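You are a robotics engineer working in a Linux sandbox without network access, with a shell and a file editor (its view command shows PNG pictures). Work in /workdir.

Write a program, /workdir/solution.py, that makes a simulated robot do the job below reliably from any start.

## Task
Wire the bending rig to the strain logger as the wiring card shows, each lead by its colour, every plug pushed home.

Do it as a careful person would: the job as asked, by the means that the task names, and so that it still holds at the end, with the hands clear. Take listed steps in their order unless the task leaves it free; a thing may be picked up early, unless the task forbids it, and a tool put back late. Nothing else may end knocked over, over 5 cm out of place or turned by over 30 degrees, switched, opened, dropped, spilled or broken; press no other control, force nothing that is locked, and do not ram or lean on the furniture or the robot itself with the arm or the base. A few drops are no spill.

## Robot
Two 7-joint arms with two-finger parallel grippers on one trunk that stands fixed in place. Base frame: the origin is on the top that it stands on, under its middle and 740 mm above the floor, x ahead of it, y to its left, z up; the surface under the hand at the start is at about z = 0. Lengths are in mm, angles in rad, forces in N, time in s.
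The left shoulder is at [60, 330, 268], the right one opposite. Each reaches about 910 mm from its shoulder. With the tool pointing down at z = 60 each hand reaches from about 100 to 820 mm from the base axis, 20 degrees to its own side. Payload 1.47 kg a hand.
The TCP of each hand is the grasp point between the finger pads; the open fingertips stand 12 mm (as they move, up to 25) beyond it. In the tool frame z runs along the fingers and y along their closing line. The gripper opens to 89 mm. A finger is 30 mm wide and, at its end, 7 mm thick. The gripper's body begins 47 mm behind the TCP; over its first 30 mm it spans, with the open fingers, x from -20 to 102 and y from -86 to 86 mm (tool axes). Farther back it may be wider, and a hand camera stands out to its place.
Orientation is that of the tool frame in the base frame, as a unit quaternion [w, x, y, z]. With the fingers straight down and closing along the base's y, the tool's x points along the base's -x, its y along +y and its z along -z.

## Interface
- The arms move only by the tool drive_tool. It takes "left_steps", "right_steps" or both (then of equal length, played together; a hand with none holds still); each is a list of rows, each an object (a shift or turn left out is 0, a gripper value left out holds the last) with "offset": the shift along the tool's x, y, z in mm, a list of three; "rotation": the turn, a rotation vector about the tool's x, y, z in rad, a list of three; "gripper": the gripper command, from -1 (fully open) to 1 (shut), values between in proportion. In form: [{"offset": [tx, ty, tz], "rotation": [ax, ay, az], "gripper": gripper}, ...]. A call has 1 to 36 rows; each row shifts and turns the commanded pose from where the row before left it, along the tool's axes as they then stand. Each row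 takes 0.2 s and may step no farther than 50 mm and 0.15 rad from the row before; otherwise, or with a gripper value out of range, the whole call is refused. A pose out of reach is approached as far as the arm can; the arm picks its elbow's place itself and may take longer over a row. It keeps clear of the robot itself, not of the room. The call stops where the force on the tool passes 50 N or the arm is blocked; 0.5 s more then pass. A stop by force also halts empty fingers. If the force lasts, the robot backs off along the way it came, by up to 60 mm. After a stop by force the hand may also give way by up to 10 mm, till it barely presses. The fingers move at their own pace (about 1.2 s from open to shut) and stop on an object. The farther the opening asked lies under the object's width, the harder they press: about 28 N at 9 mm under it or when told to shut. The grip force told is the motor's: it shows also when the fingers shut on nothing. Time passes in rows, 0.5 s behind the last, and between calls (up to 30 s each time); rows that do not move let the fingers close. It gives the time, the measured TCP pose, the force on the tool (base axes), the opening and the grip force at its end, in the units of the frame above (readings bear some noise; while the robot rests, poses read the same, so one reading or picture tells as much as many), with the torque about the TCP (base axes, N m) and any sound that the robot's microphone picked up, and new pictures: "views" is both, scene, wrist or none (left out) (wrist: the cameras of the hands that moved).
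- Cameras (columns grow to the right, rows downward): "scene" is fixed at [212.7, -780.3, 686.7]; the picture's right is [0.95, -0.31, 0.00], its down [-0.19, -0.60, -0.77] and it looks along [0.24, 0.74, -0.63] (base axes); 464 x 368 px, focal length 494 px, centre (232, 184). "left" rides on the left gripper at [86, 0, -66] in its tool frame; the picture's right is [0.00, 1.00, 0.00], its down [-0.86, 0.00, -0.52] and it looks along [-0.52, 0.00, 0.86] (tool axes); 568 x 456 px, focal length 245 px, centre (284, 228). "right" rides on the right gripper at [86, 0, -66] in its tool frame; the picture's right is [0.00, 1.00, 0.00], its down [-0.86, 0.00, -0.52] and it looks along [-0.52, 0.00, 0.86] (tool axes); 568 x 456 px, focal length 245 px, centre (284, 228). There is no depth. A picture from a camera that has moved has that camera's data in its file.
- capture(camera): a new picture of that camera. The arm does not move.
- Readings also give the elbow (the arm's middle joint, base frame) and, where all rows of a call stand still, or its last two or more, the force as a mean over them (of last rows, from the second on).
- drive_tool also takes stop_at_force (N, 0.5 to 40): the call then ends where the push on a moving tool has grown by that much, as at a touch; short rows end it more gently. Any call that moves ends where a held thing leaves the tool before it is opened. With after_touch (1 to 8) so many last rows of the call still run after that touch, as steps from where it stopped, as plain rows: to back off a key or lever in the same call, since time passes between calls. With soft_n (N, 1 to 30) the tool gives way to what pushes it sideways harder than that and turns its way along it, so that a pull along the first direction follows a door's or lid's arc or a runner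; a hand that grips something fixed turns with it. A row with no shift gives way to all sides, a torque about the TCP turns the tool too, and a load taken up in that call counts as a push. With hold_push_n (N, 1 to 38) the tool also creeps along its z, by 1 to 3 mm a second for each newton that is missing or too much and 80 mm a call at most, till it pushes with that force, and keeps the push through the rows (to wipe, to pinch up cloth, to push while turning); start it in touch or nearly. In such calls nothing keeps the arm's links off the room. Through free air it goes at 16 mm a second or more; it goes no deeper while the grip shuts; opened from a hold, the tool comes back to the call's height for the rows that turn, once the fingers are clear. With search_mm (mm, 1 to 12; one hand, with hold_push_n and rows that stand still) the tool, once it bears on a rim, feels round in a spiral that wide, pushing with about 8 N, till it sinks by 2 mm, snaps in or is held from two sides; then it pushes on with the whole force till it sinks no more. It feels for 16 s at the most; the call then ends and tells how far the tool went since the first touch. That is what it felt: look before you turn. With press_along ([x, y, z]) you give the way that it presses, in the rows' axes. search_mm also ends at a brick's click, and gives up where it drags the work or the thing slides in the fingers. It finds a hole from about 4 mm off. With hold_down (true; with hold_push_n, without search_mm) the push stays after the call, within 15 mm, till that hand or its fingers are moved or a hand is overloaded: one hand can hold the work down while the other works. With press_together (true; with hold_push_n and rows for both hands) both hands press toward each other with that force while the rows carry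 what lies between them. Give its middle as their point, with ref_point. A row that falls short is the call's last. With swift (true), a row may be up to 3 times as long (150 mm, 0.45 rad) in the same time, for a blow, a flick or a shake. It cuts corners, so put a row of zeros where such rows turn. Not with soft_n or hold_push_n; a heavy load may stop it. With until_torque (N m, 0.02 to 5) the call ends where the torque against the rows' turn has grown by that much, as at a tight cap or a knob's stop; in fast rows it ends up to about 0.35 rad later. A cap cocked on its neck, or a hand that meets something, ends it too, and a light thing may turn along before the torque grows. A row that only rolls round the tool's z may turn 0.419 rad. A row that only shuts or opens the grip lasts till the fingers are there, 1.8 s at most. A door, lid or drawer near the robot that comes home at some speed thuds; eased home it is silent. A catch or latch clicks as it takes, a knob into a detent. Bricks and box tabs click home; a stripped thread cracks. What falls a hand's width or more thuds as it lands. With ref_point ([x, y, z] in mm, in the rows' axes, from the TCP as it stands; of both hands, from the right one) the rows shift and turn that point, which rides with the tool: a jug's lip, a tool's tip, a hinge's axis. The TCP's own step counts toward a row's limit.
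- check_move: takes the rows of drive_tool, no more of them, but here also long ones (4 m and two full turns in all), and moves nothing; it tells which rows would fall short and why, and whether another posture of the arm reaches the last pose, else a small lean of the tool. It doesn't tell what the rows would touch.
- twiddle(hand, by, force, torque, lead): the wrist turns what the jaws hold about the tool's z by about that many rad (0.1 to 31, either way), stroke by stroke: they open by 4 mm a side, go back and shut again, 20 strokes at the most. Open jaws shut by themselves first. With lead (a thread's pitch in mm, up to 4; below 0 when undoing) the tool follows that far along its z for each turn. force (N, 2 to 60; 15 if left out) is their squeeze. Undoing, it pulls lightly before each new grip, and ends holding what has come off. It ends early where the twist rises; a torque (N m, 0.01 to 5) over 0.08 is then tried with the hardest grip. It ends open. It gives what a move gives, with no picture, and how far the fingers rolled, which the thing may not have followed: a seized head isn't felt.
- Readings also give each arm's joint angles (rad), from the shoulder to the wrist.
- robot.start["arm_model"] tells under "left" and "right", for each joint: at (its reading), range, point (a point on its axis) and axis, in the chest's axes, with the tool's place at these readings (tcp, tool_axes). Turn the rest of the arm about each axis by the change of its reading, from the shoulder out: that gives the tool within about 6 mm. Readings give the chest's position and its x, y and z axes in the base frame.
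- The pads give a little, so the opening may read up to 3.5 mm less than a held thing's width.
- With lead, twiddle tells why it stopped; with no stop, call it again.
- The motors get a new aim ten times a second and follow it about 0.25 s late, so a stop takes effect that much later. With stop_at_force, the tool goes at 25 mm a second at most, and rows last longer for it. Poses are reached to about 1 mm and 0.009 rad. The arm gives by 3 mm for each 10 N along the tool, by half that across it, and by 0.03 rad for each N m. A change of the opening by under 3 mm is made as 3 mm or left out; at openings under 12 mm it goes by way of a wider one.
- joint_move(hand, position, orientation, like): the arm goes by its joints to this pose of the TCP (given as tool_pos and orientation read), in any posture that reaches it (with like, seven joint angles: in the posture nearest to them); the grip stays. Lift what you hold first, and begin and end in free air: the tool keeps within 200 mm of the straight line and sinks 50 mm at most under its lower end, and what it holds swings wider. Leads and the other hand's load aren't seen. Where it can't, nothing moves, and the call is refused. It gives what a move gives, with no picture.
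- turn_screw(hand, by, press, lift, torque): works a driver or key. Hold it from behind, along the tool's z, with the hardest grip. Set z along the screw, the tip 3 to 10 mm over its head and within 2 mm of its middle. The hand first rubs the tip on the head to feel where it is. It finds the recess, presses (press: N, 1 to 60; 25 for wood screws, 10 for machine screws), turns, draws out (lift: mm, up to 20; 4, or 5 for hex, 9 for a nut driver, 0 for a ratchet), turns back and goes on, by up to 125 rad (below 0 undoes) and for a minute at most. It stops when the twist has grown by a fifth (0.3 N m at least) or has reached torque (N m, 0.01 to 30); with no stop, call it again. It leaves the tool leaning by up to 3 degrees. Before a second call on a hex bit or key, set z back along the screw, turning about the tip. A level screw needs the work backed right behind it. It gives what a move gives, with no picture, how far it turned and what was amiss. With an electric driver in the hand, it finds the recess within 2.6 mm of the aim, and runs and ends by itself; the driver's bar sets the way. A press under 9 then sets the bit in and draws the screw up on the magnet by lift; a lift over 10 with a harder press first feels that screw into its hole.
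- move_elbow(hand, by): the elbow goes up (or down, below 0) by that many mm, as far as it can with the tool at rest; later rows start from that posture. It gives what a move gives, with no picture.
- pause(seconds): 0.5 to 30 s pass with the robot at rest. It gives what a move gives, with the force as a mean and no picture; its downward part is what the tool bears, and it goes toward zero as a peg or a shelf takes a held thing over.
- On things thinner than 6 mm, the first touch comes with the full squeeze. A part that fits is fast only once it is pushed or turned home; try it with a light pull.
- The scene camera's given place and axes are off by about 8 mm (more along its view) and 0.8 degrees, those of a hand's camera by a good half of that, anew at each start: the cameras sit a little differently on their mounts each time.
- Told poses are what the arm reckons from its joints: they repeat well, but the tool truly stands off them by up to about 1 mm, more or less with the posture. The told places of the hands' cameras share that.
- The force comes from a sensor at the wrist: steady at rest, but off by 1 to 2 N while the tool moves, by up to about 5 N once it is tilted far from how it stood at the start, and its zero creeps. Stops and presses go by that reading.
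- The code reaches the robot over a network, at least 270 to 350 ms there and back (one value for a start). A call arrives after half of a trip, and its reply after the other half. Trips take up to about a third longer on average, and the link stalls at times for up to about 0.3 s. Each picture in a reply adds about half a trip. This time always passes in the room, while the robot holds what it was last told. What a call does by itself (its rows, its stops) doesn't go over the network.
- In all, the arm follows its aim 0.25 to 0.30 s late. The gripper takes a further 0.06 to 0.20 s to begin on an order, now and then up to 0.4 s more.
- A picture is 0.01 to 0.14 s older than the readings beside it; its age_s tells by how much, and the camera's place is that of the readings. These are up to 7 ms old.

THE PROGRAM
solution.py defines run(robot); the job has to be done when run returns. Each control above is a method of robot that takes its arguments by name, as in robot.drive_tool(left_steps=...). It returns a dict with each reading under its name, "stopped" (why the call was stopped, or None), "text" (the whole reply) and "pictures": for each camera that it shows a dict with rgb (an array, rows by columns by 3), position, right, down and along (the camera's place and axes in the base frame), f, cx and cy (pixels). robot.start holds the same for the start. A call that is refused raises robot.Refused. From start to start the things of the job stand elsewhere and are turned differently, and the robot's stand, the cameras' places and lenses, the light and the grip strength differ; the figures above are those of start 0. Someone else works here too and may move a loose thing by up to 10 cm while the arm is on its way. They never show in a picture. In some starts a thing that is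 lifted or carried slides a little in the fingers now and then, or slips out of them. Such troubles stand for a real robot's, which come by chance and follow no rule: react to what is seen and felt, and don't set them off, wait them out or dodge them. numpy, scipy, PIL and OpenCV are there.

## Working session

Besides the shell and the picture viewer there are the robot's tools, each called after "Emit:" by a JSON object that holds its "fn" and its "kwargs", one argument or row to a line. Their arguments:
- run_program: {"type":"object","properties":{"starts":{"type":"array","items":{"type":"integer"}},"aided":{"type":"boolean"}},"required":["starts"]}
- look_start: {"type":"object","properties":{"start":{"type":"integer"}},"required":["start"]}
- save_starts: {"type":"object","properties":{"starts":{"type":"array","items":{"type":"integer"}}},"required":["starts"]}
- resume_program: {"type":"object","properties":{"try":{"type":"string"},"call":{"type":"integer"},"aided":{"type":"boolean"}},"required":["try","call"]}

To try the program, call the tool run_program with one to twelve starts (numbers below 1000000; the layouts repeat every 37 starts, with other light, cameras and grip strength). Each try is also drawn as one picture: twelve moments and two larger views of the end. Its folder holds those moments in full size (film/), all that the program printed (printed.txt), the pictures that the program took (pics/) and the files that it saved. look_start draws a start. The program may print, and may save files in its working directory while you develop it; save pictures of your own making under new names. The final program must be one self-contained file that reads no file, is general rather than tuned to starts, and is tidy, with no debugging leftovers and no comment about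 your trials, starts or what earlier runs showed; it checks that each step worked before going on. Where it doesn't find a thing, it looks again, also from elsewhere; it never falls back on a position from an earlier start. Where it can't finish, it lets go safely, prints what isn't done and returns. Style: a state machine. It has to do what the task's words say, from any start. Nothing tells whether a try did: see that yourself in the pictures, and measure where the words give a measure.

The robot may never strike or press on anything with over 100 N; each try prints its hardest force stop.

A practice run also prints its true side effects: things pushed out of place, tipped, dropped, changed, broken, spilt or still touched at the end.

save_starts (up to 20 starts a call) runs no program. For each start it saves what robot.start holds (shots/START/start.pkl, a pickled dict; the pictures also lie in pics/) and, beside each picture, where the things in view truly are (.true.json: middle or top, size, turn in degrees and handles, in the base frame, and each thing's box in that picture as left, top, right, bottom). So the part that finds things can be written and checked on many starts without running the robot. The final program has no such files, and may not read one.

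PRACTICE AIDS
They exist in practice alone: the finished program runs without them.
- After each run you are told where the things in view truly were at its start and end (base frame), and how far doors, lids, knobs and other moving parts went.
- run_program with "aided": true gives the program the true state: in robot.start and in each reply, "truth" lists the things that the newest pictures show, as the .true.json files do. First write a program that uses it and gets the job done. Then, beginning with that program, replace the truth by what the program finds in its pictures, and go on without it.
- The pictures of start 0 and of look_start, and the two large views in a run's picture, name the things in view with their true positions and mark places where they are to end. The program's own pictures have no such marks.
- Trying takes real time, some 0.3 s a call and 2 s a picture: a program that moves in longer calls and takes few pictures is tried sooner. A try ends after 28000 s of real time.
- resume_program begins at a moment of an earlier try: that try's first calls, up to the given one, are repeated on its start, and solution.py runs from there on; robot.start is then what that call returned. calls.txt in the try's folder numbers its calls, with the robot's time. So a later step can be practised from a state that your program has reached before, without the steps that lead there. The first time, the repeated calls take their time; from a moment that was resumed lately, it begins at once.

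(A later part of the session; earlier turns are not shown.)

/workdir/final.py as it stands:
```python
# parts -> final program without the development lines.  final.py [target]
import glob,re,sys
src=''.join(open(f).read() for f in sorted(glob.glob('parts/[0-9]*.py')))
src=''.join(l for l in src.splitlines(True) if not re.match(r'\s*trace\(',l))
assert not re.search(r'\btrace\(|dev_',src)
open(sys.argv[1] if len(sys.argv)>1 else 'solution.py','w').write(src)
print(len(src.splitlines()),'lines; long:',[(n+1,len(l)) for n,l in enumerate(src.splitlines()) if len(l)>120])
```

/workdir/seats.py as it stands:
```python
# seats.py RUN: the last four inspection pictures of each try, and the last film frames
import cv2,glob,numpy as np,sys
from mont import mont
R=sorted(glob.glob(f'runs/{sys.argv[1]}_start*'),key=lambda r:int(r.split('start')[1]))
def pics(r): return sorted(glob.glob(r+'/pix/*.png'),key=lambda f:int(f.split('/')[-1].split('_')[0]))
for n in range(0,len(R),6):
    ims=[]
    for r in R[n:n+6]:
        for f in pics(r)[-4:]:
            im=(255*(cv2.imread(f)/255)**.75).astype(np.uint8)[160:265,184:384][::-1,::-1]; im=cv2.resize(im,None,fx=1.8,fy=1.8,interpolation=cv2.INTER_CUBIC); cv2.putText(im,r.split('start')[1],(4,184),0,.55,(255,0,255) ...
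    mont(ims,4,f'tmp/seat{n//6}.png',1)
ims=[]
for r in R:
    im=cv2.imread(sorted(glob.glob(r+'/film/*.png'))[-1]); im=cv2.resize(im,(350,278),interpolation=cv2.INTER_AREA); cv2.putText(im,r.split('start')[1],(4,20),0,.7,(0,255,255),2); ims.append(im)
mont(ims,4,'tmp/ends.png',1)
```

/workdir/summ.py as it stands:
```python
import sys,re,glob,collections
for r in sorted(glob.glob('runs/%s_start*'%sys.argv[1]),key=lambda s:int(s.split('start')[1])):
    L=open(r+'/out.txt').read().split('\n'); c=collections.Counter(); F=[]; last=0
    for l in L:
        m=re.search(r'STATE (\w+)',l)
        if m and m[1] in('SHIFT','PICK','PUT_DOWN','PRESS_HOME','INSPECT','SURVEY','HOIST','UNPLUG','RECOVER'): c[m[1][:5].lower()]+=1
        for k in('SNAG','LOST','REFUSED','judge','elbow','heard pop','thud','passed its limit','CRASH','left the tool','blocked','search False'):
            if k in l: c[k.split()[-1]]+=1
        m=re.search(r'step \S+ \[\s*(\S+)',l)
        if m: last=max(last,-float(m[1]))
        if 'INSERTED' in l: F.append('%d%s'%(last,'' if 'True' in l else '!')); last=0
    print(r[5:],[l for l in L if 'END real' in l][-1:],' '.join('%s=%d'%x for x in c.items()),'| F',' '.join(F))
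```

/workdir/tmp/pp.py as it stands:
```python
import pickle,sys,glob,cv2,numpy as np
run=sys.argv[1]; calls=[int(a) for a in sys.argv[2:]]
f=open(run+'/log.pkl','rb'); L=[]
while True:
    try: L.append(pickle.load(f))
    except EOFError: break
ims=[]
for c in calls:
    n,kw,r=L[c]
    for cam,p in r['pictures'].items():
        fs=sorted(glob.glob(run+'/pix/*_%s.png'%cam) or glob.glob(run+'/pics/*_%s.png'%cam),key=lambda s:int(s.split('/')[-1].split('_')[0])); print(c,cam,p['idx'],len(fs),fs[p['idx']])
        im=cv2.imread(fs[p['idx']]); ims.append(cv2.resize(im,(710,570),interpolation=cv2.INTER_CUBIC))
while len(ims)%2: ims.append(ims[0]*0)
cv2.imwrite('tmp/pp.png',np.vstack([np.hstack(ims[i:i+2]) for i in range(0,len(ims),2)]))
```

Emit:
{"fn": "run_program", "kwargs": {
  "starts": [668313,386151,163600,678908,866390,652059,370161,965355,616353,237319,869207,927528]
}}

```text
start 668313: the program ran to its end; ended at 1784 s after 829 calls; force stops 0; side effects: none; picture: runs/048_start668313/film.png
truly, at the start (base frame, mm): green lead middle [412.0, -68.0, 3.0]; green plug middle [441.0, 195.0, 7.0], turned -6.0 degrees; green plug middle [376.0, -330.0, 7.0], turned 175.0 degrees; red lead middle [169.0, -17.0, 3.0]; red plug middle [142.0, 247.0, 7.0], turned 6.0 degrees; red plug middle [196.0, -281.0, 7.0], turned 5.0 degrees; yellow lead middle [404.0, 57.0, 5.0]; yellow plug middle [410.0, 318.0, 7.0], turned -15.0 degrees; yellow plug middle [403.0, -207.0, 7.0], turned -177.0 degrees; blue lead middle [231.0, -43.0, 3.0]; blue plug middle [202.0, 221.0, 7.0], turned 6.0 degrees; blue plug middle [257.0, -307.0, 7.0], turned -174.0 degrees; white lead middle [403.0, 129.0, 3.0]; white plug middle [456.0, 388.0, 7.0],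 turned 173.0 degrees; white plug middle [363.0, -131.0, 7.0], turned -9.0 degrees; orange lead middle [270.0, 55.0, 3.0]
truly, at the end (base frame, mm): green lead middle [353.0, 123.0, 17.0]; green plug middle [457.0, 307.0, 40.0], turned -88.0 degrees; green plug middle [442.0, -51.0, 40.0], turned -95.0 degrees; red lead middle [347.0, 95.0, 23.0]; red plug middle [459.0, 263.0, 40.0], turned -88.0 degrees; red plug middle [446.0, -8.0, 40.0], turned -94.0 degrees; yellow lead middle [358.0, 27.0, 16.0]; yellow plug middle [461.0, 219.0, 40.0], turned -86.0 degrees; yellow plug middle [434.0, -139.0, 40.0], turned -93.0 degrees; blue lead middle [331.0, 29.0, 16.0]; blue plug middle [463.0, 175.0, 40.0], turned 89.0 degrees; blue plug middle [439.0, -95.0, 40.0], turned 96.0 degrees; white lead middle [358.0, -23.0, 23.0]; white plug middle [464.0, 131.0, 40.0], turned 93.0 degrees; white plug middle [427.0, -227.0, 40.0], turned 85.0 degrees; orange lead middle [340.0, -14.0, 15.0]

start 386151: the program ran to its end; ended at 1407 s after 723 calls; force stops 0; side effects: none; picture: runs/048_start386151/film.png
truly, at the start (base frame, mm): green lead middle [412.0, -68.0, 3.0]; green plug middle [441.0, 195.0, 7.0], turned -6.0 degrees; green plug middle [376.0, -330.0, 7.0], turned 175.0 degrees; red lead middle [169.0, -17.0, 3.0]; red plug middle [142.0, 247.0, 7.0], turned 6.0 degrees; red plug middle [196.0, -281.0, 7.0], turned 5.0 degrees; yellow lead middle [404.0, 57.0, 5.0]; yellow plug middle [410.0, 318.0, 7.0], turned -15.0 degrees; yellow plug middle [403.0, -207.0, 7.0], turned -177.0 degrees; blue lead middle [231.0, -43.0, 3.0]; blue plug middle [202.0, 221.0, 7.0], turned 6.0 degrees; blue plug middle [257.0, -307.0,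 7.0], turned -174.0 degrees; white lead middle [403.0, 129.0, 3.0]; white plug middle [456.0, 388.0, 7.0], turned 173.0 degrees; white plug middle [363.0, -131.0, 7.0], turned -9.0 degrees; orange lead middle [270.0, 55.0, 3.0]
truly, at the end (base frame, mm): green lead middle [371.0, 99.0, 16.0]; green plug middle [457.0, 307.0, 40.0], turned 93.0 degrees; green plug middle [444.0, -50.0, 40.0], turned 86.0 degrees; red lead middle [327.0, 131.0, 20.0]; red plug middle [459.0, 263.0, 40.0], turned -88.0 degrees; red plug middle [448.0, -7.0, 41.0], turned -96.0 degrees; yellow lead middle [359.0, 28.0, 14.0]; yellow plug middle [460.0, 219.0, 40.0], turned 90.0 degrees; yellow plug middle [437.0, -138.0, 40.0], turned 91.0 degrees; blue lead middle [326.0, 43.0, 19.0]; blue plug middle [463.0, 175.0, 40.0], turned 80.0 degrees; blue plug middle [441.0, -94.0, 40.0], turned 115.0 degrees; white lead middle [373.0, -6.0, 26.0]; white plug middle [464.0, 131.0, 40.0], turned 92.0 degrees; white plug middle [426.0, -225.0, 40.0], turned 83.0 degrees; orange lead middle [324.0, -41.0, 18.0]

start 163600: the program ran to its end; ended at 1964 s after 974 calls; force stops 0; side effects: none; picture: runs/048_start163600/film.png
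truly, at the start (base frame, mm): green lead middle [246.0, -144.0, 3.0]; green plug middle [284.0, 117.0, 7.0], turned -180.0 degrees; green plug middle [206.0, -406.0, 7.0], turned -9.0 degrees; red lead middle [222.0, 47.0, 3.0]; red plug middle [254.0, 310.0, 7.0], turned -7.0 degrees; red plug middle [191.0, -216.0, 7.0], turned -8.0 degrees; yellow lead middle [327.0, -28.0, 4.0]; yellow plug middle [280.0, 232.0, 7.0], turned 9.0 degrees; yellow plug middle [359.0, -290.0, 7.0], turned -171.0 degrees; blue lead middle [263.0, -170.0, 4.0]; blue plug middle [237.0, 91.0, 7.0], turned 4.0 degrees; blue plug middle [259.0, -434.0, 7.0], turned -180.0 degrees; white lead middle [310.0, -68.0, 3.0]; white plug middle [330.0, 189.0, 7.0], turned -167.0 degrees; white plug middle [286.0, -329.0, 7.0], turned -3.0 degrees; orange lead middle [189.0, -38.0, 3.0]
truly, at the end (base frame, mm): green lead middle [276.0, 24.0, 19.0]; green plug middle [367.0, 210.0, 40.0], turned -81.0 degrees; green plug middle [398.0, -143.0, 40.0], turned -124.0 degrees; red lead middle [260.0, 28.0, 18.0]; red plug middle [371.0, 166.0, 40.0], turned 91.0 degrees; red plug middle [398.0, -100.0, 40.0], turned 103.0 degrees; yellow lead middle [280.0, -60.0, 16.0]; yellow plug middle [374.0, 122.0, 40.0], turned -83.0 degrees; yellow plug middle [397.0, -231.0, 40.0], turned -100.0 degrees; blue lead middle [264.0, -66.0, 15.0]; blue plug middle [377.0, 78.0, 40.0], turned -84.0 degrees; blue plug middle [397.0, -188.0, 40.0], turned -95.0 degrees; white lead middle [314.0, -146.0, 29.0]; white plug middle [380.0, 35.0, 40.0], turned -87.0 degrees; white plug middle [395.0, -320.0, 40.0], turned -90.0 degrees; orange lead middle [263.0, -142.0, 19.0]

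start 678908: the program ran to its end; ended at 1533 s after 768 calls; force stops 0; side effects: none; picture: runs/048_start678908/film.png
truly, at the start (base frame, mm): green lead middle [332.0, -112.0, 3.0]; green plug middle [332.0, 153.0, 7.0], turned 0.0 degrees; green plug middle [332.0, -377.0, 7.0], turned -1.0 degrees; red lead middle [246.0, 3.0, 4.0]; red plug middle [294.0, 263.0, 7.0], turned 170.0 degrees; red plug middle [181.0, -253.0, 7.0], turned -21.0 degrees; yellow lead middle [388.0, -188.0, 3.0]; yellow plug middle [402.0, 76.0, 7.0], turned 177.0 degrees; yellow plug middle [374.0, -453.0, 7.0], turned -3.0 degrees; blue lead middle [298.0, -120.0, 3.0]; blue plug middle [296.0, 145.0, 7.0], turned 0.0 degrees; blue plug middle [296.0, -385.0, 7.0], turned 180.0 degrees; white lead middle [388.0, -41.0, 4.0]; white plug middle [379.0, 223.0, 7.0], turned 180.0 degrees; white plug middle [430.0, -301.0, 7.0], turned 16.0 degrees; orange lead middle [220.0, -187.0, 3.0]
truly, at the end (base frame, mm): green lead middle [345.0, -35.0, 18.0]; green plug middle [436.0, 167.0, 40.0], turned 100.0 degrees; green plug middle [423.0, -193.0, 40.0], turned 92.0 degrees; red lead middle [309.0, -14.0, 17.0]; red plug middle [443.0, 124.0, 40.0], turned -66.0 degrees; red plug middle [421.0, -149.0, 40.0], turned -92.0 degrees; yellow lead middle [343.0, -106.0, 15.0]; yellow plug middle [449.0, 80.0, 40.0], turned 96.0 degrees; yellow plug middle [427.0, -280.0, 40.0], turned 94.0 degrees; blue lead middle [317.0, -102.0, 17.0]; blue plug middle [457.0, 37.0, 40.0], turned 92.0 degrees; blue plug middle [424.0, -237.0, 40.0], turned 95.0 degrees; white lead middle [347.0, -175.0, 20.0]; white plug middle [464.0, -6.0, 40.0], turned 98.0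 degrees; white plug middle [431.0, -368.0, 40.0], turned 92.0 degrees; orange lead middle [326.0, -188.0, 22.0]

start 866390: the program ran to its end; ended at 1411 s after 710 calls; force stops 0; side effects: none; picture: runs/048_start866390/film.png
truly, at the start (base frame, mm): green lead middle [420.0, -221.0, 4.0]; green plug middle [472.0, 38.0, 7.0], turned 162.0 degrees; green plug middle [399.0, -485.0, 7.0], turned -3.0 degrees; red lead middle [142.0, -203.0, 3.0]; red plug middle [192.0, -463.0, 7.0], turned 10.0 degrees; yellow lead middle [421.0, -122.0, 3.0]; yellow plug middle [425.0, 143.0, 7.0], turned 176.0 degrees; yellow plug middle [414.0, -386.0, 7.0], turned -10.0 degrees; blue lead middle [324.0, -191.0, 3.0]; blue plug middle [287.0, 71.0, 7.0], turned 8.0 degrees; blue plug middle [358.0, -454.0, 7.0], turned -172.0 degrees; white lead middle [389.0, -42.0, 3.0]; white plug middle [403.0, 223.0, 7.0], turned 177.0 degrees; white plug middle [374.0, -307.0, 7.0], turned 177.0 degrees; orange lead middle [283.0, -170.0, 3.0]; orange plug middle [249.0, 93.0, 7.0], turned -167.0 degrees
truly, at the end (base frame, mm): green lead middle [356.0, -19.0, 19.0]; green plug middle [471.0, 155.0, 40.0], turned 89.0 degrees; green plug middle [454.0, -204.0, 40.0], turned 80.0 degrees; red lead middle [343.0, -14.0, 20.0]; red plug middle [472.0, 111.0, 40.0], turned 82.0 degrees; red plug middle [465.0, -162.0, 40.0], turned 76.0 degrees; yellow lead middle [350.0, -100.0, 16.0]; yellow plug middle [471.0, 67.0, 40.0], turned -86.0 degrees; yellow plug middle [438.0, -291.0, 40.0], turned -105.0 degrees; blue lead middle [334.0, -102.0, 17.0]; blue plug middle [472.0, 23.0, 40.0], turned 83.0 degrees; blue plug middle [447.0, -248.0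, 40.0], turned 82.0 degrees; white lead middle [341.0, -185.0, 20.0]; white plug middle [472.0, -21.0, 40.0], turned 95.0 degrees; white plug middle [420.0, -377.0, 40.0], turned 72.0 degrees; orange lead middle [326.0, -180.0, 18.0]

start 652059: the program ran to its end; ended at 1097 s after 569 calls; force stops 0; side effects: none; picture: runs/048_start652059/film.png
truly, at the start (base frame, mm): green lead middle [288.0, -160.0, 3.0]; green plug middle [342.0, 98.0, 7.0], turned 178.0 degrees; green plug middle [229.0, -417.0, 7.0], turned -13.0 degrees; red lead middle [252.0, 53.0, 3.0]; red plug middle [297.0, 314.0, 7.0], turned -10.0 degrees; red plug middle [207.0, -208.0, 7.0], turned -11.0 degrees; yellow lead middle [397.0, -176.0, 3.0]; yellow plug middle [429.0, 85.0, 7.0], turned -177.0 degrees; yellow plug middle [359.0, -436.0, 7.0], turned -179.0 degrees; blue lead middle [309.0, -56.0, 5.0]; blue plug middle [298.0, 206.0, 7.0], turned -8.0 degrees; blue plug middle [297.0, -318.0, 7.0], turned 173.0 degrees; white lead middle [379.0, 6.0, 3.0]; white plug middle [391.0, 268.0, 7.0], turned 179.0 degrees; white plug middle [430.0, -246.0, 7.0], turned -144.0 degrees; orange lead middle [301.0, 39.0, 3.0]
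truly, at the end (base frame, mm): green lead middle [361.0, 45.0, 17.0]; green plug middle [467.0, 229.0, 40.0], turned 83.0 degrees; green plug middle [452.0, -142.0, 40.0], turned 104.0 degrees; red lead middle [338.0, 44.0, 17.0]; red plug middle [465.0, 185.0, 40.0], turned 98.0 degrees; red plug middle [452.0, -98.0, 40.0], turned 105.0 degrees; yellow lead middle [364.0, -43.0, 16.0]; yellow plug middle [465.0, 141.0, 40.0], turned 80.0 degrees; yellow plug middle [456.0, -229.0, 40.0], turned 98.0 degrees; blue lead middle [355.0, -35.0, 19.0]; blue plug middle [462.0, 97.0, 40.0], turned -92.0 degrees; blue plug middle [455.0, -186.0, 40.0], turned -88.0 degrees; white lead middle [362.0, -136.0, 17.0]; white plug middle [460.0, 53.0, 40.0], turned -92.0 degrees; white plug middle [459.0, -318.0, 40.0], turned -88.0 degrees; orange lead middle [351.0, -111.0, 19.0]

start 370161: the program ran to its end; ended at 1782 s after 866 calls; force stops 0; side effects: none; picture: runs/048_start370161/film.png
truly, at the start (base frame, mm): green lead middle [237.0, -133.0, 3.0]; green plug middle [243.0, 132.0, 7.0], turned -1.0 degrees; green plug middle [232.0, -398.0, 7.0], turned -2.0 degrees; red lead middle [148.0, 38.0, 5.0]; red plug middle [224.0, 292.0, 7.0], turned -17.0 degrees; yellow lead middle [318.0, -154.0, 3.0]; yellow plug middle [301.0, 111.0, 7.0], turned -176.0 degrees; yellow plug middle [337.0, -418.0, 7.0], turned 4.0 degrees; blue lead middle [217.0, -47.0, 3.0]; blue plug middle [220.0, 217.0, 7.0], turned -3.0 degrees; blue plug middle [213.0, -312.0, 7.0], turned 179.0 degrees; white lead middle [272.0, -22.0, 3.0]; white plug middle [283.0, 243.0, 7.0], turned 178.0 degrees; white plug middle [260.0, -286.0, 7.0], turned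 178.0 degrees; orange lead middle [168.0, -107.0, 5.0]; orange plug middle [166.0, 158.0, 7.0], turned 0.0 degrees
truly, at the end (base frame, mm): green lead middle [236.0, 26.0, 24.0]; green plug middle [320.0, 223.0, 40.0], turned -87.0 degrees; green plug middle [348.0, -143.0, 41.0], turned -92.0 degrees; red lead middle [227.0, 24.0, 16.0]; red plug middle [322.0, 180.0, 40.0], turned -86.0 degrees; red plug middle [349.0, -99.0, 40.0], turned -90.0 degrees; yellow lead middle [239.0, -47.0, 16.0]; yellow plug middle [324.0, 136.0, 40.0], turned 90.0 degrees; yellow plug middle [350.0, -231.0, 40.0], turned 97.0 degrees; blue lead middle [242.0, -78.0, 16.0]; blue plug middle [326.0, 92.0, 40.0], turned 91.0 degrees; blue plug middle [349.0, -187.0, 40.0], turned 89.0 degrees; white lead middle [240.0, -137.0, 15.0]; white plug middle [327.0, 48.0, 40.0], turned 90.0 degrees; white plug middle [350.0, -319.0, 40.0], turned 93.0 degrees; orange lead middle [243.0, -97.0, 20.0]

start 965355: the program ran to its end; ended at 1051 s after 561 calls; force stops 0; side effects: none; picture: runs/048_start965355/film.png
truly, at the start (base frame, mm): green lead middle [379.0, -109.0, 4.0]; green plug middle [430.0, 150.0, 7.0], turned -5.0 degrees; green plug middle [311.0, -364.0, 7.0], turned 170.0 degrees; red lead middle [173.0, -9.0, 3.0]; red plug middle [165.0, -273.0, 7.0], turned -3.0 degrees; yellow lead middle [409.0, 3.0, 3.0]; yellow plug middle [417.0, 267.0, 7.0], turned 178.0 degrees; yellow plug middle [397.0, -261.0, 7.0], turned -4.0 degrees; blue lead middle [318.0, 9.0, 3.0]; blue plug middle [327.0, 274.0, 7.0], turned -2.0 degrees; blue plug middle [307.0, -256.0, 7.0], turned 178.0 degrees; white lead middle [364.0, -14.0, 4.0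]; white plug middle [364.0, 250.0, 7.0], turned 180.0 degrees; white plug middle [377.0, -277.0, 7.0], turned -2.0 degrees; orange lead middle [249.0, 5.0, 3.0]; orange plug middle [282.0, 268.0, 7.0], turned 179.0 degrees
truly, at the end (base frame, mm): green lead middle [354.0, 66.0, 17.0]; green plug middle [470.0, 256.0, 40.0], turned 76.0 degrees; green plug middle [434.0, -104.0, 40.0], turned -114.0 degrees; red lead middle [331.0, 84.0, 19.0]; red plug middle [471.0, 212.0, 40.0], turned 93.0 degrees; red plug middle [438.0, -61.0, 40.0], turned 84.0 degrees; yellow lead middle [348.0, 0.0, 16.0]; yellow plug middle [474.0, 168.0, 40.0], turned -85.0 degrees; yellow plug middle [426.0, -192.0, 40.0], turned -97.0 degrees; blue lead middle [337.0, 19.0, 17.0]; blue plug middle [476.0, 124.0, 40.0], turned -84.0 degrees; blue plug middle [431.0, -148.0, 40.0], turned -97.0 degrees; white lead middle [352.0, -83.0, 21.0]; white plug middle [479.0, 81.0, 40.0], turned -42.0 degrees; white plug middle [418.0, -280.0, 40.0], turned 88.0 degrees; orange lead middle [328.0, -86.0, 19.0]

start 616353: the program ran to its end; ended at 1154 s after 594 calls; force stops 0; side effects: none; picture: runs/048_start616353/film.png
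truly, at the start (base frame, mm): green lead middle [302.0, -45.0, 4.0]; green plug middle [409.0, 184.0, 7.0], turned 133.0 degrees; green plug middle [269.0, -305.0, 7.0], turned -5.0 degrees; red lead middle [253.0, 125.0, 3.0]; red plug middle [273.0, 389.0, 7.0], turned -4.0 degrees; red plug middle [233.0, -139.0, 7.0], turned -14.0 degrees; yellow lead middle [424.0, -59.0, 3.0]; yellow plug middle [480.0, 197.0, 7.0], turned 160.0 degrees; yellow plug middle [395.0, -323.0, 7.0], turned -6.0 degrees; blue lead middle [313.0, 95.0, 3.0]; blue plug middle [317.0, 360.0, 7.0], turned -1.0 degrees; blue plug middle [306.0, -170.0, 7.0], turned 179.0 degrees; white lead middle [434.0, 155.0, 3.0]; white plug middle [496.0, 413.0, 7.0], turned 167.0 degrees; white plug middle [373.0, -102.0, 7.0], turned 167.0 degrees; orange lead middle [213.0, -16.0, 3.0]
truly, at the end (base frame, mm): green lead middle [350.0, 152.0, 16.0]; green plug middle [477.0, 324.0, 40.0], turned -83.0 degrees; green plug middle [432.0, -29.0, 40.0], turned -96.0 degrees; red lead middle [333.0, 156.0, 18.0]; red plug middle [479.0, 280.0, 40.0], turned 92.0 degrees; red plug middle [436.0, 15.0, 40.0], turned 5.0 degrees; yellow lead middle [356.0, 54.0, 18.0]; yellow plug middle [481.0, 236.0, 40.0], turned 91.0 degrees; yellow plug middle [427.0, -117.0, 40.0], turned 91.0 degrees; blue lead middle [340.0, 44.0, 16.0]; blue plug middle [484.0, 192.0, 40.0], turned -84.0 degrees; blue plug middle [429.0, -73.0, 40.0], turned -95.0 degrees; white lead middle [357.0, -5.0, 14.0]; white plug middle [486.0, 148.0, 40.0], turned 99.0 degrees; white plug middle [421.0, -204.0, 40.0], turned 92.0 degrees; orange lead middle [330.0, -12.0, 21.0]

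start 237319: the program ran to its end; ended at 1337 s after 663 calls; force stops 0; side effects: none; picture: runs/048_start237319/film.png
truly, at the start (base frame, mm): green lead middle [412.0, 132.0, 4.0]; green plug middle [345.0, 384.0, 7.0], turned 6.0 degrees; green plug middle [449.0, -120.0, 7.0], turned 164.0 degrees; red lead middle [170.0, -58.0, 3.0]; red plug middle [194.0, 206.0, 7.0], turned -5.0 degrees; red plug middle [146.0, -321.0, 7.0], turned -6.0 degrees; yellow lead middle [380.0, -17.0, 4.0]; yellow plug middle [386.0, 237.0, 7.0], turned 158.0 degrees; yellow plug middle [434.0, -275.0, 7.0], turned 6.0 degrees; blue lead middle [287.0, -33.0, 3.0]; blue plug middle [302.0, 232.0, 7.0], turned -4.0 degrees; blue plug middle [269.0, -297.0, 7.0], turned 176.0 degrees; white lead middle [405.0, -20.0, 3.0]; white plug middle [418.0, 240.0, 7.0], turned 7.0 degrees; white plug middle [396.0, -282.0, 7.0], turned -179.0 degrees; orange lead middle [266.0, 95.0, 3.0]
truly, at the end (base frame, mm): green lead middle [365.0, 136.0, 22.0]; green plug middle [473.0, 312.0, 40.0], turned -93.0 degrees; green plug middle [466.0, -51.0, 40.0], turned -92.0 degrees; red lead middle [345.0, 132.0, 20.0]; red plug middle [470.0, 268.0, 40.0], turned 90.0 degrees; red plug middle [467.0, -7.0, 40.0], turned -94.0 degrees; yellow lead middle [362.0, 46.0, 20.0]; yellow plug middle [467.0, 224.0, 40.0], turned 91.0 degrees; yellow plug middle [462.0, -139.0, 40.0], turned 83.0 degrees; blue lead middle [342.0, 43.0, 18.0]; blue plug middle [466.0, 181.0, 40.0], turned -94.0 degrees; blue plug middle [464.0, -95.0, 40.0], turned -90.0 degrees; white lead middle [360.0, -41.0, 16.0]; white plug middle [463.0, 137.0, 40.0], turned 72.0 degrees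; white plug middle [458.0, -226.0, 40.0], turned 114.0 degrees; orange lead middle [337.0, -40.0, 17.0]

start 869207: the program ran to its end; ended at 1542 s after 801 calls; force stops 0; side effects: none; picture: runs/048_start869207/film.png
truly, at the start (base frame, mm): green lead middle [371.0, -7.0, 3.0]; green plug middle [373.0, 258.0, 7.0], turned -1.0 degrees; green plug middle [368.0, -272.0, 7.0], turned -1.0 degrees; red lead middle [178.0, 181.0, 3.0]; red plug middle [178.0, 446.0, 7.0], turned 0.0 degrees; red plug middle [180.0, -84.0, 7.0], turned -1.0 degrees; yellow lead middle [350.0, 100.0, 3.0]; yellow plug middle [350.0, 365.0, 7.0], turned -180.0 degrees; yellow plug middle [350.0, -165.0, 7.0], turned 0.0 degrees; blue lead middle [255.0, 91.0, 3.0]; blue plug middle [258.0, 356.0, 7.0], turned -1.0 degrees; blue plug middle [250.0, -174.0, 7.0], turned 179.0 degrees; white lead middle [315.0, 60.0, 3.0]; white plug middle [320.0, 325.0, 7.0], turned 180.0 degrees; white plug middle [308.0, -205.0, 7.0], turned 179.0 degrees; orange lead middle [195.0, 28.0, 3.0]
truly, at the end (base frame, mm): green lead middle [320.0, 183.0, 23.0]; green plug middle [415.0, 377.0, 40.0], turned 101.0 degrees; green plug middle [407.0, 13.0, 40.0], turned -100.0 degrees; red lead middle [292.0, 202.0, 20.0]; red plug middle [417.0, 333.0, 40.0], turned -89.0 degrees; red plug middle [417.0, 55.0, 40.0], turned -98.0 degrees; yellow lead middle [302.0, 112.0, 15.0]; yellow plug middle [417.0, 289.0, 40.0], turned 90.0 degrees; yellow plug middle [391.0, -74.0, 40.0], turned 84.0 degrees; blue lead middle [287.0, 101.0, 17.0]; blue plug middle [420.0, 245.0, 40.0], turned 90.0 degrees; blue plug middle [399.0, -30.0, 40.0], turned -133.0 degrees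; white lead middle [301.0, 46.0, 18.0]; white plug middle [422.0, 201.0, 40.0], turned 81.0 degrees; white plug middle [373.0, -160.0, 40.0], turned 82.0 degrees; orange lead middle [287.0, 52.0, 18.0]

start 927528: the program ran to its end; ended at 1141 s after 604 calls; force stops 0; side effects: none; picture: runs/048_start927528/film.png
truly, at the start (base frame, mm): green lead middle [298.0, -137.0, 3.0]; green plug middle [334.0, 125.0, 7.0], turned -8.0 degrees; green plug middle [261.0, -399.0, 7.0], turned -8.0 degrees; red lead middle [219.0, -83.0, 4.0]; red plug middle [216.0, 172.0, 7.0], turned 161.0 degrees; red plug middle [221.0, -342.0, 7.0], turned -10.0 degrees; yellow lead middle [431.0, -46.0, 3.0]; yellow plug middle [451.0, 219.0, 7.0], turned 176.0 degrees; yellow plug middle [413.0, -310.0, 7.0], turned -5.0 degrees; blue lead middle [375.0, -201.0, 4.0]; blue plug middle [423.0, 41.0, 7.0], turned 19.0 degrees; blue plug middle [307.0, -446.0, 7.0], turned -178.0 degrees; white lead middle [367.0, -83.0, 3.0]; white plug middle [386.0, 171.0, 7.0], turned 163.0 degrees; white plug middle [372.0, -335.0, 7.0], turned -23.0 degrees; orange lead middle [222.0, -30.0, 3.0]
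truly, at the end (base frame, mm): green lead middle [354.0, 43.0, 18.0]; green plug middle [465.0, 220.0, 40.0], turned 90.0 degrees; green plug middle [454.0, -143.0, 40.0], turned 97.0 degrees; red lead middle [350.0, 9.0, 22.0]; red plug middle [468.0, 176.0, 40.0], turned 95.0 degrees; red plug middle [460.0, -99.0, 40.0], turned 79.0 degrees; yellow lead middle [354.0, -44.0, 15.0]; yellow plug middle [472.0, 132.0, 40.0], turned 92.0 degrees; yellow plug middle [442.0, -230.0, 40.0], turned 84.0 degrees; blue lead middle [336.0, -42.0, 15.0]; blue plug middle [474.0, 88.0, 40.0], turned -84.0 degrees; blue plug middle [447.0, -186.0, 40.0], turned -100.0 degrees; white lead middle [348.0, -128.0, 19.0]; white plug middle [478.0, 44.0, 40.0], turned -83.0 degrees; white plug middle [429.0, -317.0, 40.0], turned -102.0 degrees; orange lead middle [348.0, -95.0, 21.0]
```

```bash
cd /workdir; python3 final.py; python3 lint.py solution.py; ./keep.sh 048; python3 summ.py 048 | cut -c1-170; python3 seats.py 048; grep -E "KNOT|LOST|SNAG|STOP|HOOKED|hoisted|REFUSED" runs/048_*/out.txt | cut -c9-150
```

```text
2161 lines; long: []
undefined {}
unused []
unknown attr set()
048_start163600 ['[974 1964] END real 4544 cpu 232'] surve=37 pick=15 press=1 shift=19 hoist=2 elbow=7 inspe=2 | F 8 22! 15 13 10 19 16 15 14 16 13 19
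048_start237319 ['[663 1337] END real 2948 cpu 104'] surve=16 elbow=4 shift=9 pick=6 press=2 inspe=1 | F 18 21 9 12 26! 12 22! 17 19 20 12 12
048_start370161 ['[866 1782] END real 4134 cpu 175'] surve=25 elbow=12 shift=16 pick=6 press=1 inspe=1 | F 17 15 17 19 21 20 16 19 21 9 8 22!
048_start386151 ['[723 1407] END real 3584 cpu 123'] surve=18 elbow=8 shift=11 pick=6 press=3 inspe=1 | F 17 8 17 21 14 21 10 23! 17 22! 23 17!
048_start616353 ['[594 1154] END real 2760 cpu 91'] surve=14 shift=7 elbow=3 pick=6 press=1 inspe=1 | F 10 11 15 14 14 14 16 17 17 20! 21 10
048_start652059 ['[569 1096] END real 2726 cpu 84'] surve=14 shift=7 pick=6 elbow=2 inspe=1 | F 12 14 17 9 16 16 11 8 15 20 10 16
048_start668313 ['[829 1784] END real 4516 cpu 194'] surve=26 shift=18 elbow=5 pick=6 press=1 inspe=1 | F 16 11 11 9 20 11 10 11 16 11 23! 11
048_start678908 ['[768 1533] END real 3704 cpu 148'] surve=20 elbow=9 shift=13 pick=6 press=2 inspe=1 | F 15 14 9 17 8 10 19 12 19 23! 18 23!
048_start866390 ['[710 1411] END real 3176 cpu 168'] surve=16 elbow=10 shift=8 pick=7 inspe=1 judge=1 | F 13 11 11 19 9 15 18 10 19 15 13 8
048_start869207 ['[801 1542] END real 3915 cpu 113'] surve=18 elbow=6 shift=10 pick=7 press=6 put_d=1 inspe=1 | F 23! 10 22! 19! 23! 28! 18 22! 25 15 17 18
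048_start927528 ['[604 1141] END real 2703 cpu 93'] surve=15 elbow=3 shift=8 pick=6 press=1 inspe=1 | F 23! 24 17 7 20 19 8 12 17 12 20 13
048_start965355 ['[561 1051] END real 2626 cpu 74'] surve=12 elbow=5 shift=5 pick=6 press=2 inspe=1 | F 13 19 13 14 25! 13 21 9 18 24! 15 20
_start163600/out.txt:[290 555] PIC hoisted right [170.5 -49.7 570. ] [ 0.3  0.3 -0.2] 
_start163600/out.txt:[452 937] PIC hoisted right [169.1 -49.5 570. ] [0.1 0.3 0. ] 
```

View /workdir/tmp/seat0.png

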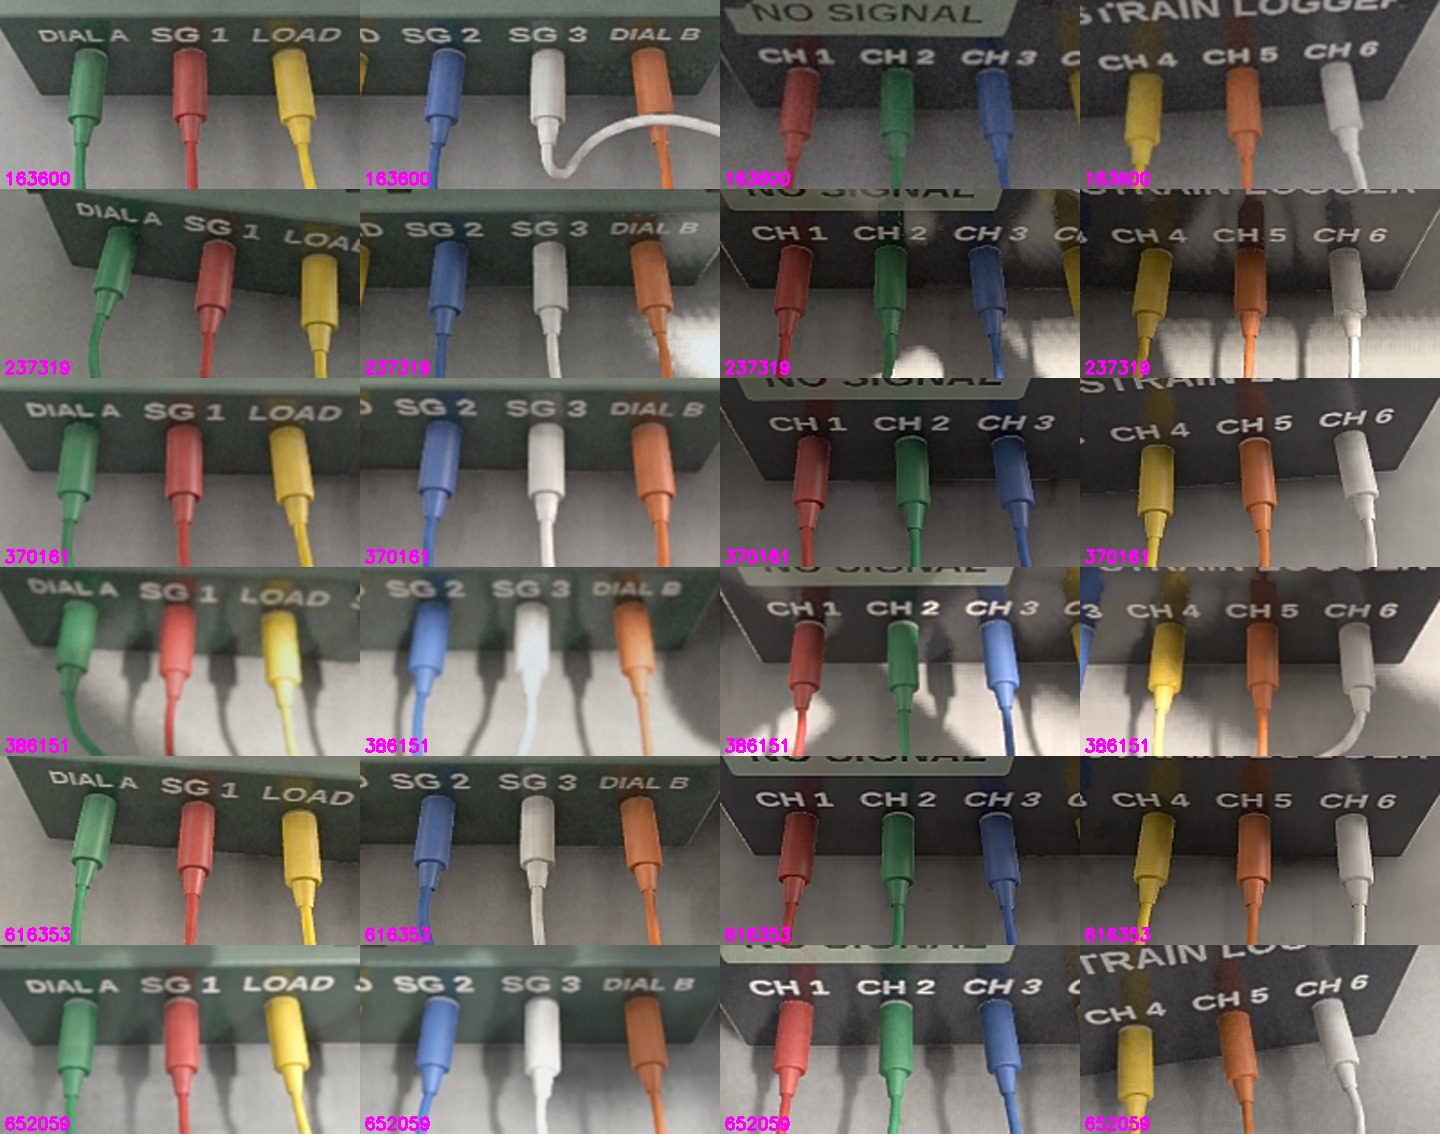

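View /workdir/tmp/seat1.png

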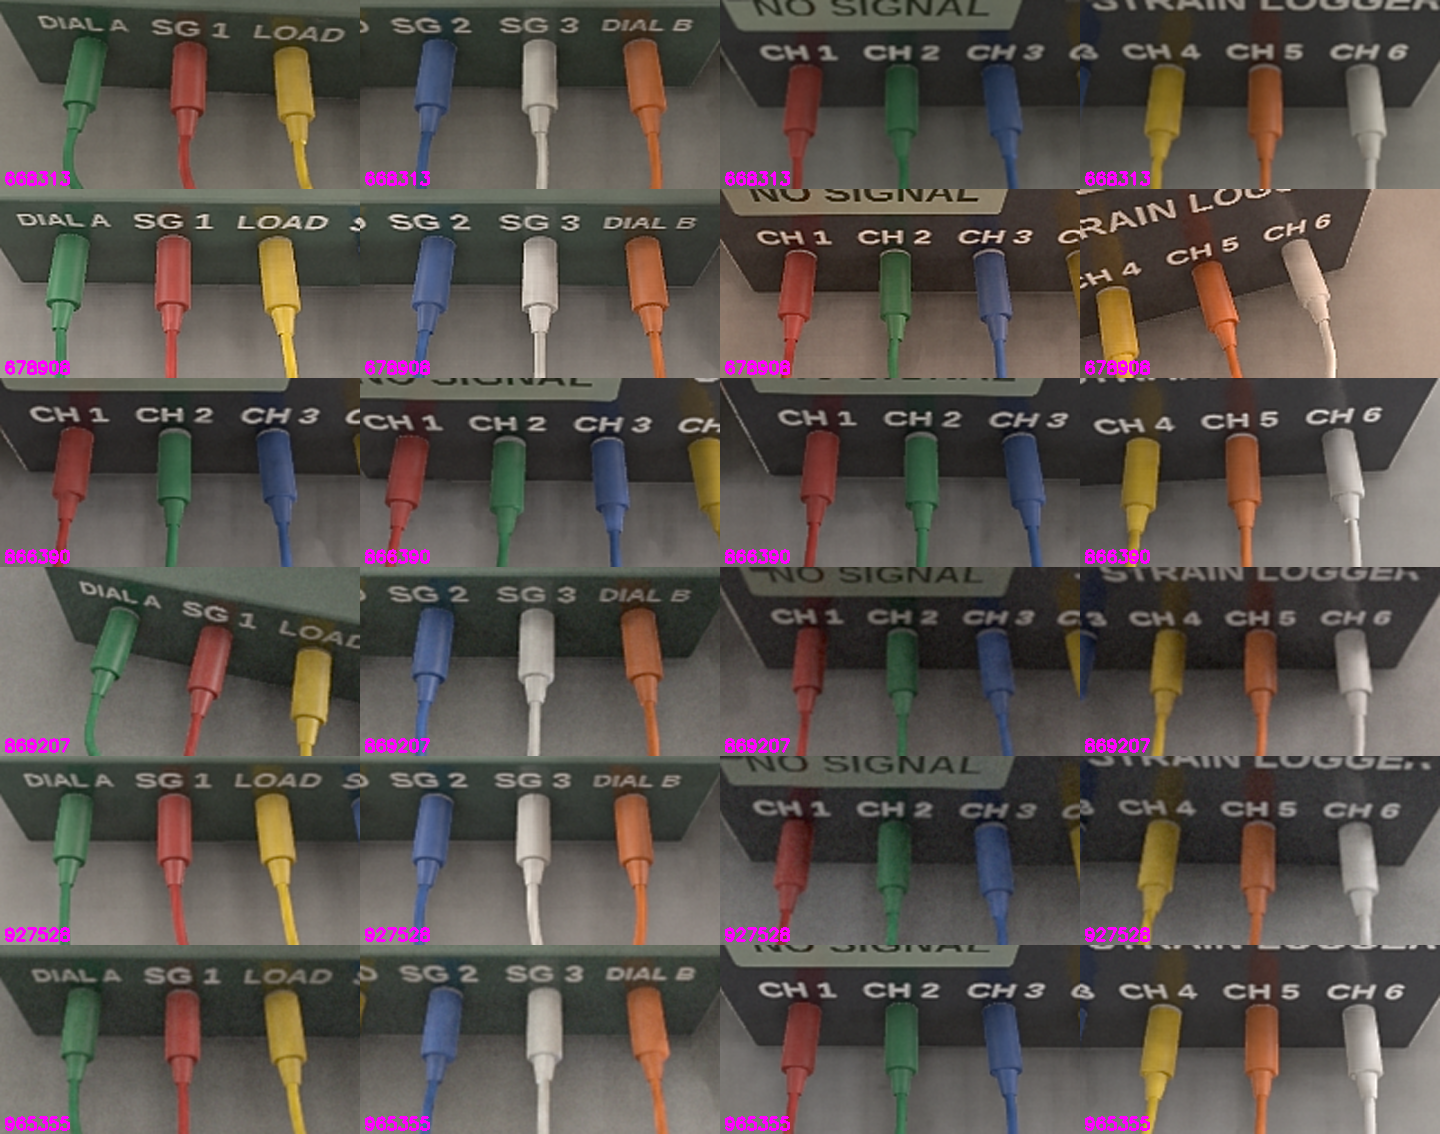

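```bash
cd /workdir; grep -E "seen white|PIC close|hoisted|INSERTED|second" runs/048_start163600/out.txt | cut -c1-120 | awk -F'[][ ]' '$2<620' | head -70
```

```text
[59 80] seen white [(330, 187, 102, 80), (286, -327, -95, 81)]
[63 86] PIC close blue left [(array([ 0.7, -0.3]), 0, 84)]
[69 98] PIC close blue right [(array([ 0.7, -0.6]), -1, 83)]
[89 139] INSERTED blue left True [-3.2  0.8 -2.8]
[108 169] INSERTED blue right False [-4.4 -1.1 -2.5]
[134 219] seen white [(328, 191, 93, 79), (286, -329, -105, 80)]
[139 229] PIC close yellow right [(array([-0.5, -0.9]), 0, 88)]
[155 268] seen white [(329, 192, 91, 82), (285, -330, -105, 80)]
[161 278] PIC close white left [(array([ 0.8, -0.4]), 2, 80)]
[177 318] seen white [(295, 248, 93, 78), (298, -277, -97, 75)]
[183 328] PIC close green left [(array([1.3, 0.3]), -1, 83)]
[199 366] seen white [(295, 248, 93, 79), (298, -276, -98, 76)]
[206 376] PIC close yellow left [(array([0.4, 0.5]), -1, 87)]
[212 387] PIC close yellow right [(array([-1.3, -0.2]), 0, 86)]
[232 424] INSERTED yellow left True [-2.6 -2.  -2.4]
[246 446] INSERTED yellow right True [-4.2 -1.2 -3.4]
[260 469] seen white [(340, 92, 32, 53), (302, -295, -84, 80)]
[273 491] seen white [(342, 92, 30, 53), (302, -296, -84, 81)]
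[276 498] PIC close white right [(array([0.3, 0.4]), 0, 78)]
[290 555] PIC hoisted right [170.5 -49.7 570. ] [ 0.3  0.3 -0.2] 
[307 615] seen white [(172, -32, -84, 61), (285, -409, -15, 79)]
[312 626] PIC close white left [(array([ 3.4, -2.7]), -12, 59)]
[324 647] seen white [(172, -33, -86, 62), (284, -408, -15, 80)]
[329 658] PIC close white left [(array([ 6.4, -0.7]), 1, 44)]
[345 697] seen white [(148, 12, -51, 67), (276, -395, -25, 77)]
[349 705] PIC close white right [(array([3. , 2.3]), 166, 47)]
[355 716] seen white [(148, 19, -59, 65), (277, -395, -26, 80)]
[361 726] PIC close white left [(array([ 4.3, -5. ]), -10, 58)]
[377 764] seen white [(166, 29, -47, 65), (270, -386, -23, 79)]
[384 774] PIC close white right [(array([0.9, 0.5]), 1, 79), (array([-45.5,  24. ]), -61, 43)]
[400 811] seen white [(164, 25, -26, 69), (295, -384, -17, 80)]
[406 821] PIC close white left [(array([3.5, 2.3]), -19, 64)]
[412 832] seen white [(164, 25, -26, 71), (294, -384, -16, 78)]
[418 842] PIC close white left [(array([3.2, 1.7]), -15, 45)]
[424 852] seen white [(164, 25, -27, 71), (295, -384, -16, 79)]
[429 861] PIC close white left [(array([3.6, 2.6]), -18, 63)]
[435 872] seen white [(164, 25, -27, 71), (295, -384, -17, 79)]
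[439 880] PIC close white right [(array([-0.2, -0.7]), 0, 80)]
[452 937] PIC hoisted right [169.1 -49.5 570. ] [0.1 0.3 0. ] 
[469 998] seen white [(195, -43, 92, 62), (291, -411, -61, 65)]
[475 1010] PIC close white left [(array([ 2.1, 42.7]), -38, 51), (array([-0. , -1.9]), -6, 45)]
[491 1054] seen white [(157, 67, -50, 70), (268, -343, -23, 64)]
[497 1062] PIC close white right [(array([-0.6, -0.1]), 0, 67)]
[513 1100] seen white [(157, 69, -33, 67), (293, -341, -17, 65)]
[517 1107] PIC close white left [(array([3.6, 2.4]), 163, 44)]
[523 1117] seen white [(157, 69, -34, 70), (293, -341, -16, 66)]
[529 1127] PIC close white left [(array([3.4, 2.5]), -17, 63)]
[535 1137] seen white [(158, 69, -35, 69), (293, -341, -17, 66)]
[541 1146] PIC close white left [(array([1.7, 3.3]), 168, 45)]
[548 1159] seen white [(157, 69, -33, 69), (293, -341, -17, 66)]
[554 1167] PIC close white left [(array([3., 2.]), -17, 61)]
[560 1177] seen white [(157, 69, -34, 67), (293, -341, -17, 64)]
[566 1187] PIC close white left [(array([3.1, 2.2]), 166, 43)]
[572 1198] seen white [(158, 69, -34, 71), (293, -341, -16, 66)]
[578 1206] PIC close white left [(array([3.6, 2.2]), -16, 59)]
[584 1217] seen white [(157, 69, -34, 68), (293, -341, -17, 65)]
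[590 1226] PIC close white left [(array([3.2, 1.1]), -11, 44)]
[596 1237] seen white [(157, 69, -35, 71), (293, -341, -16, 66)]
[602 1246] PIC close white left [(array([3.2, 2.5]), -15, 61)]
[613 1263] PIC close green right [(array([0.3, 0.2]), 0, 81)]
```

```bash
cd /workdir && python3 tmp/pp.py runs/048_start163600 519 517 529 349; awk -F'[][ ]' '$2>510 && $2<545 || $2>800 && $2<935' runs/048_start163600/out.txt | grep -v -E "PIC survey|STATE (SURVEY|CHOOSE)|seen (red|orange|green|blue)|step|seat" | cut -c1-170
```

```text
519 left 72 132 runs/048_start163600/pix/576_left.png
517 left 71 132 runs/048_start163600/pix/574_left.png
529 left 74 132 runs/048_start163600/pix/586_left.png
349 right 45 121 runs/048_start163600/pix/398_right.png
[513 1100] seen white [(157, 69, -33, 67), (293, -341, -17, 65)]
[513 1100] lead white wgro
[515 1100] choose white left ('left', 30, 1.3) 234.02
[515 1100] choose white right ('right', 26, 0.0) 114.0
[515 1100] STATE PICK
[517 1107] PIC close white left [(array([3.6, 2.4]), 163, 44)]
[523 1117] seen white [(157, 69, -34, 70), (293, -341, -16, 66)]
[523 1117] lead white wgro
[525 1117] choose white left ('left', 30, 3.3) 233.97
[527 1117] shift options white left 4 [('ends', 'l', 'l', 1.0, 2.0), ('ends', 'r', 'r', 1.0, -2.3)]
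[527 1117] STATE SHIFT
[529 1127] PIC close white left [(array([3.4, 2.5]), -17, 63)]
[535 1137] seen white [(158, 69, -35, 69), (293, -341, -17, 66)]
[535 1137] lead white wgro
[537 1137] choose white left ('left', 30, 3.3) 233.17
[539 1137] shift options white left 4 [('ends', 'l', 'l', 3.0, -0.0), ('ends', 'r', 'r', 1.0, -2.3)]
[539 1137] choose white right ('right', 26, 0.0) 113.66
[539 1137] STATE PICK
[541 1146] PIC close white left [(array([1.7, 3.3]), 168, 45)]
[801 1630] PIC close orange right [(array([-0. , -0.7]), 0, 86)]
[803 1637] down orange right barrel cost 0.0 touched True off [ 0.2  0.2 -0.4] [-0.2  0.6  0.7]
[805 1640] gap 14.0 [-0.2  0.9  0. ] 27.1
[809 1646] STATE CARRY
[810 1646] tilt orange left 0.0 [ 0. -5.  5.]
[811 1646] tilt orange right 5.0 [ 5. 10. 15.]
[812 1662] STATE INSERT
[813 1662] PIC held orange left track True [ 0.8 -0.1  0. ] hold [-6.7  0.  20.5] seen [-6.8  0.2 20.9] 4.65 0.61 gap 14.0 
[813 1662] fit orange False 6.36
[816 1670] feel (0, 0) 4.83 [-0.7 -0.5 -1.5]
[822 1679] heard snap
[823 1680] INSERTED orange left True [-5.4 -1.5 -3.1]
[825 1684] STATE CARRY
[827 1689] STATE INSERT
[828 1689] PIC held orange right track True [ 0.1 -0.4  0. ] hold [-7.2 -0.  20.6] seen [-8.  -0.1 20.7] 4.32 0.56 gap 14.0 
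[828 1689] fit orange False 3.3
[831 1696] feel (0, 0) 8.57 [-0.2  1.1 -0.8]
[841 1710] heard snap
[842 1712] INSERTED orange right True [-2.9 -0.6 -5.3]
[844 1716] STATE CARRY
[844 1716] STATE INSPECT
[846 1719] PIC inspect left True
[848 1722] PIC inspect left True
[851 1728] PIC inspect right True
[853 1731] PIC inspect right True
[853 1731] second round [('white', 'left'), ('white', 'right')]
[865 1751] seen white [(125, 12, 29, 64), (290, -336, -18, 66)]
[865 1751] lead white w
[867 1751] choose white left ('left', 26, 0.0) 270.21
[867 1751] choose white right ('right', 26, 0.0) 116.65
[867 1751] STATE PICK
[869 1758] PIC close white left [(array([ 54.5, -21.1]), -27, 50)]
[871 1766] down white left barrel cost 0.0 touched True off [-0.1 -0.5  0. ] [-0.3 -0.1  0.4]
[873 1769] gap 2.9 [-0.1 -0.1  0. ] 27.4
[888 1798] seen white [(123, 14, 33, 62), (289, -336, -19, 64)]
[888 1798] lead white w
[890 1798] choose white left ('left', 26, 2.0) 271.15
[891 1798] shift options white left 14 [('ends', 'l', 'l', 1.0, 0.6)]
[891 1798] STATE SHIFT
[894 1811] PIC close white left [(array([3.4, 3.1]), -7, 59)]
[896 1818] down white left ends cost 1.0 touched True off [ 0.3 -0.2  1. ] [-0.5 -0.3  1.4]
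[898 1821] gap 30.4 [-1.6 -0.4  2.7] 36.1
[899 1822] shift by [10.5 32.3  0. ] from [127.4  16.8  36.1] lift 14.0
[916 1858] seen white [(137, 48, 34, 65), (290, -336, -20, 66)]
[916 1858] lead white w
[918 1858] choose white left ('left', 26, 0.0) 255.04
[918 1858] choose white right ('right', 26, 0.0) 117.18
[918 1858] STATE PICK
[920 1865] PIC close white left [(array([3.6, 2.9]), -5, 50)]
[922 1871] down white left barrel cost 0.0 touched True off [ 0.3 -0.1  2.9] [-0.4 -0.3  1. ]
[924 1874] gap 14.0 [-0.7 -0.1  0.2] 29.6
[926 1876] PIC close white right [(array([ 0.8, -0.6]), 0, 65)]
[928 1883] down white right barrel cost 0.0 touched True off [ 0.4 -0.2 -0.3] [0.1 0.8 0.5]
[930 1885] gap 14.0 [0.  0.9 0.1] 27.0
[934 1892] STATE CARRY
```

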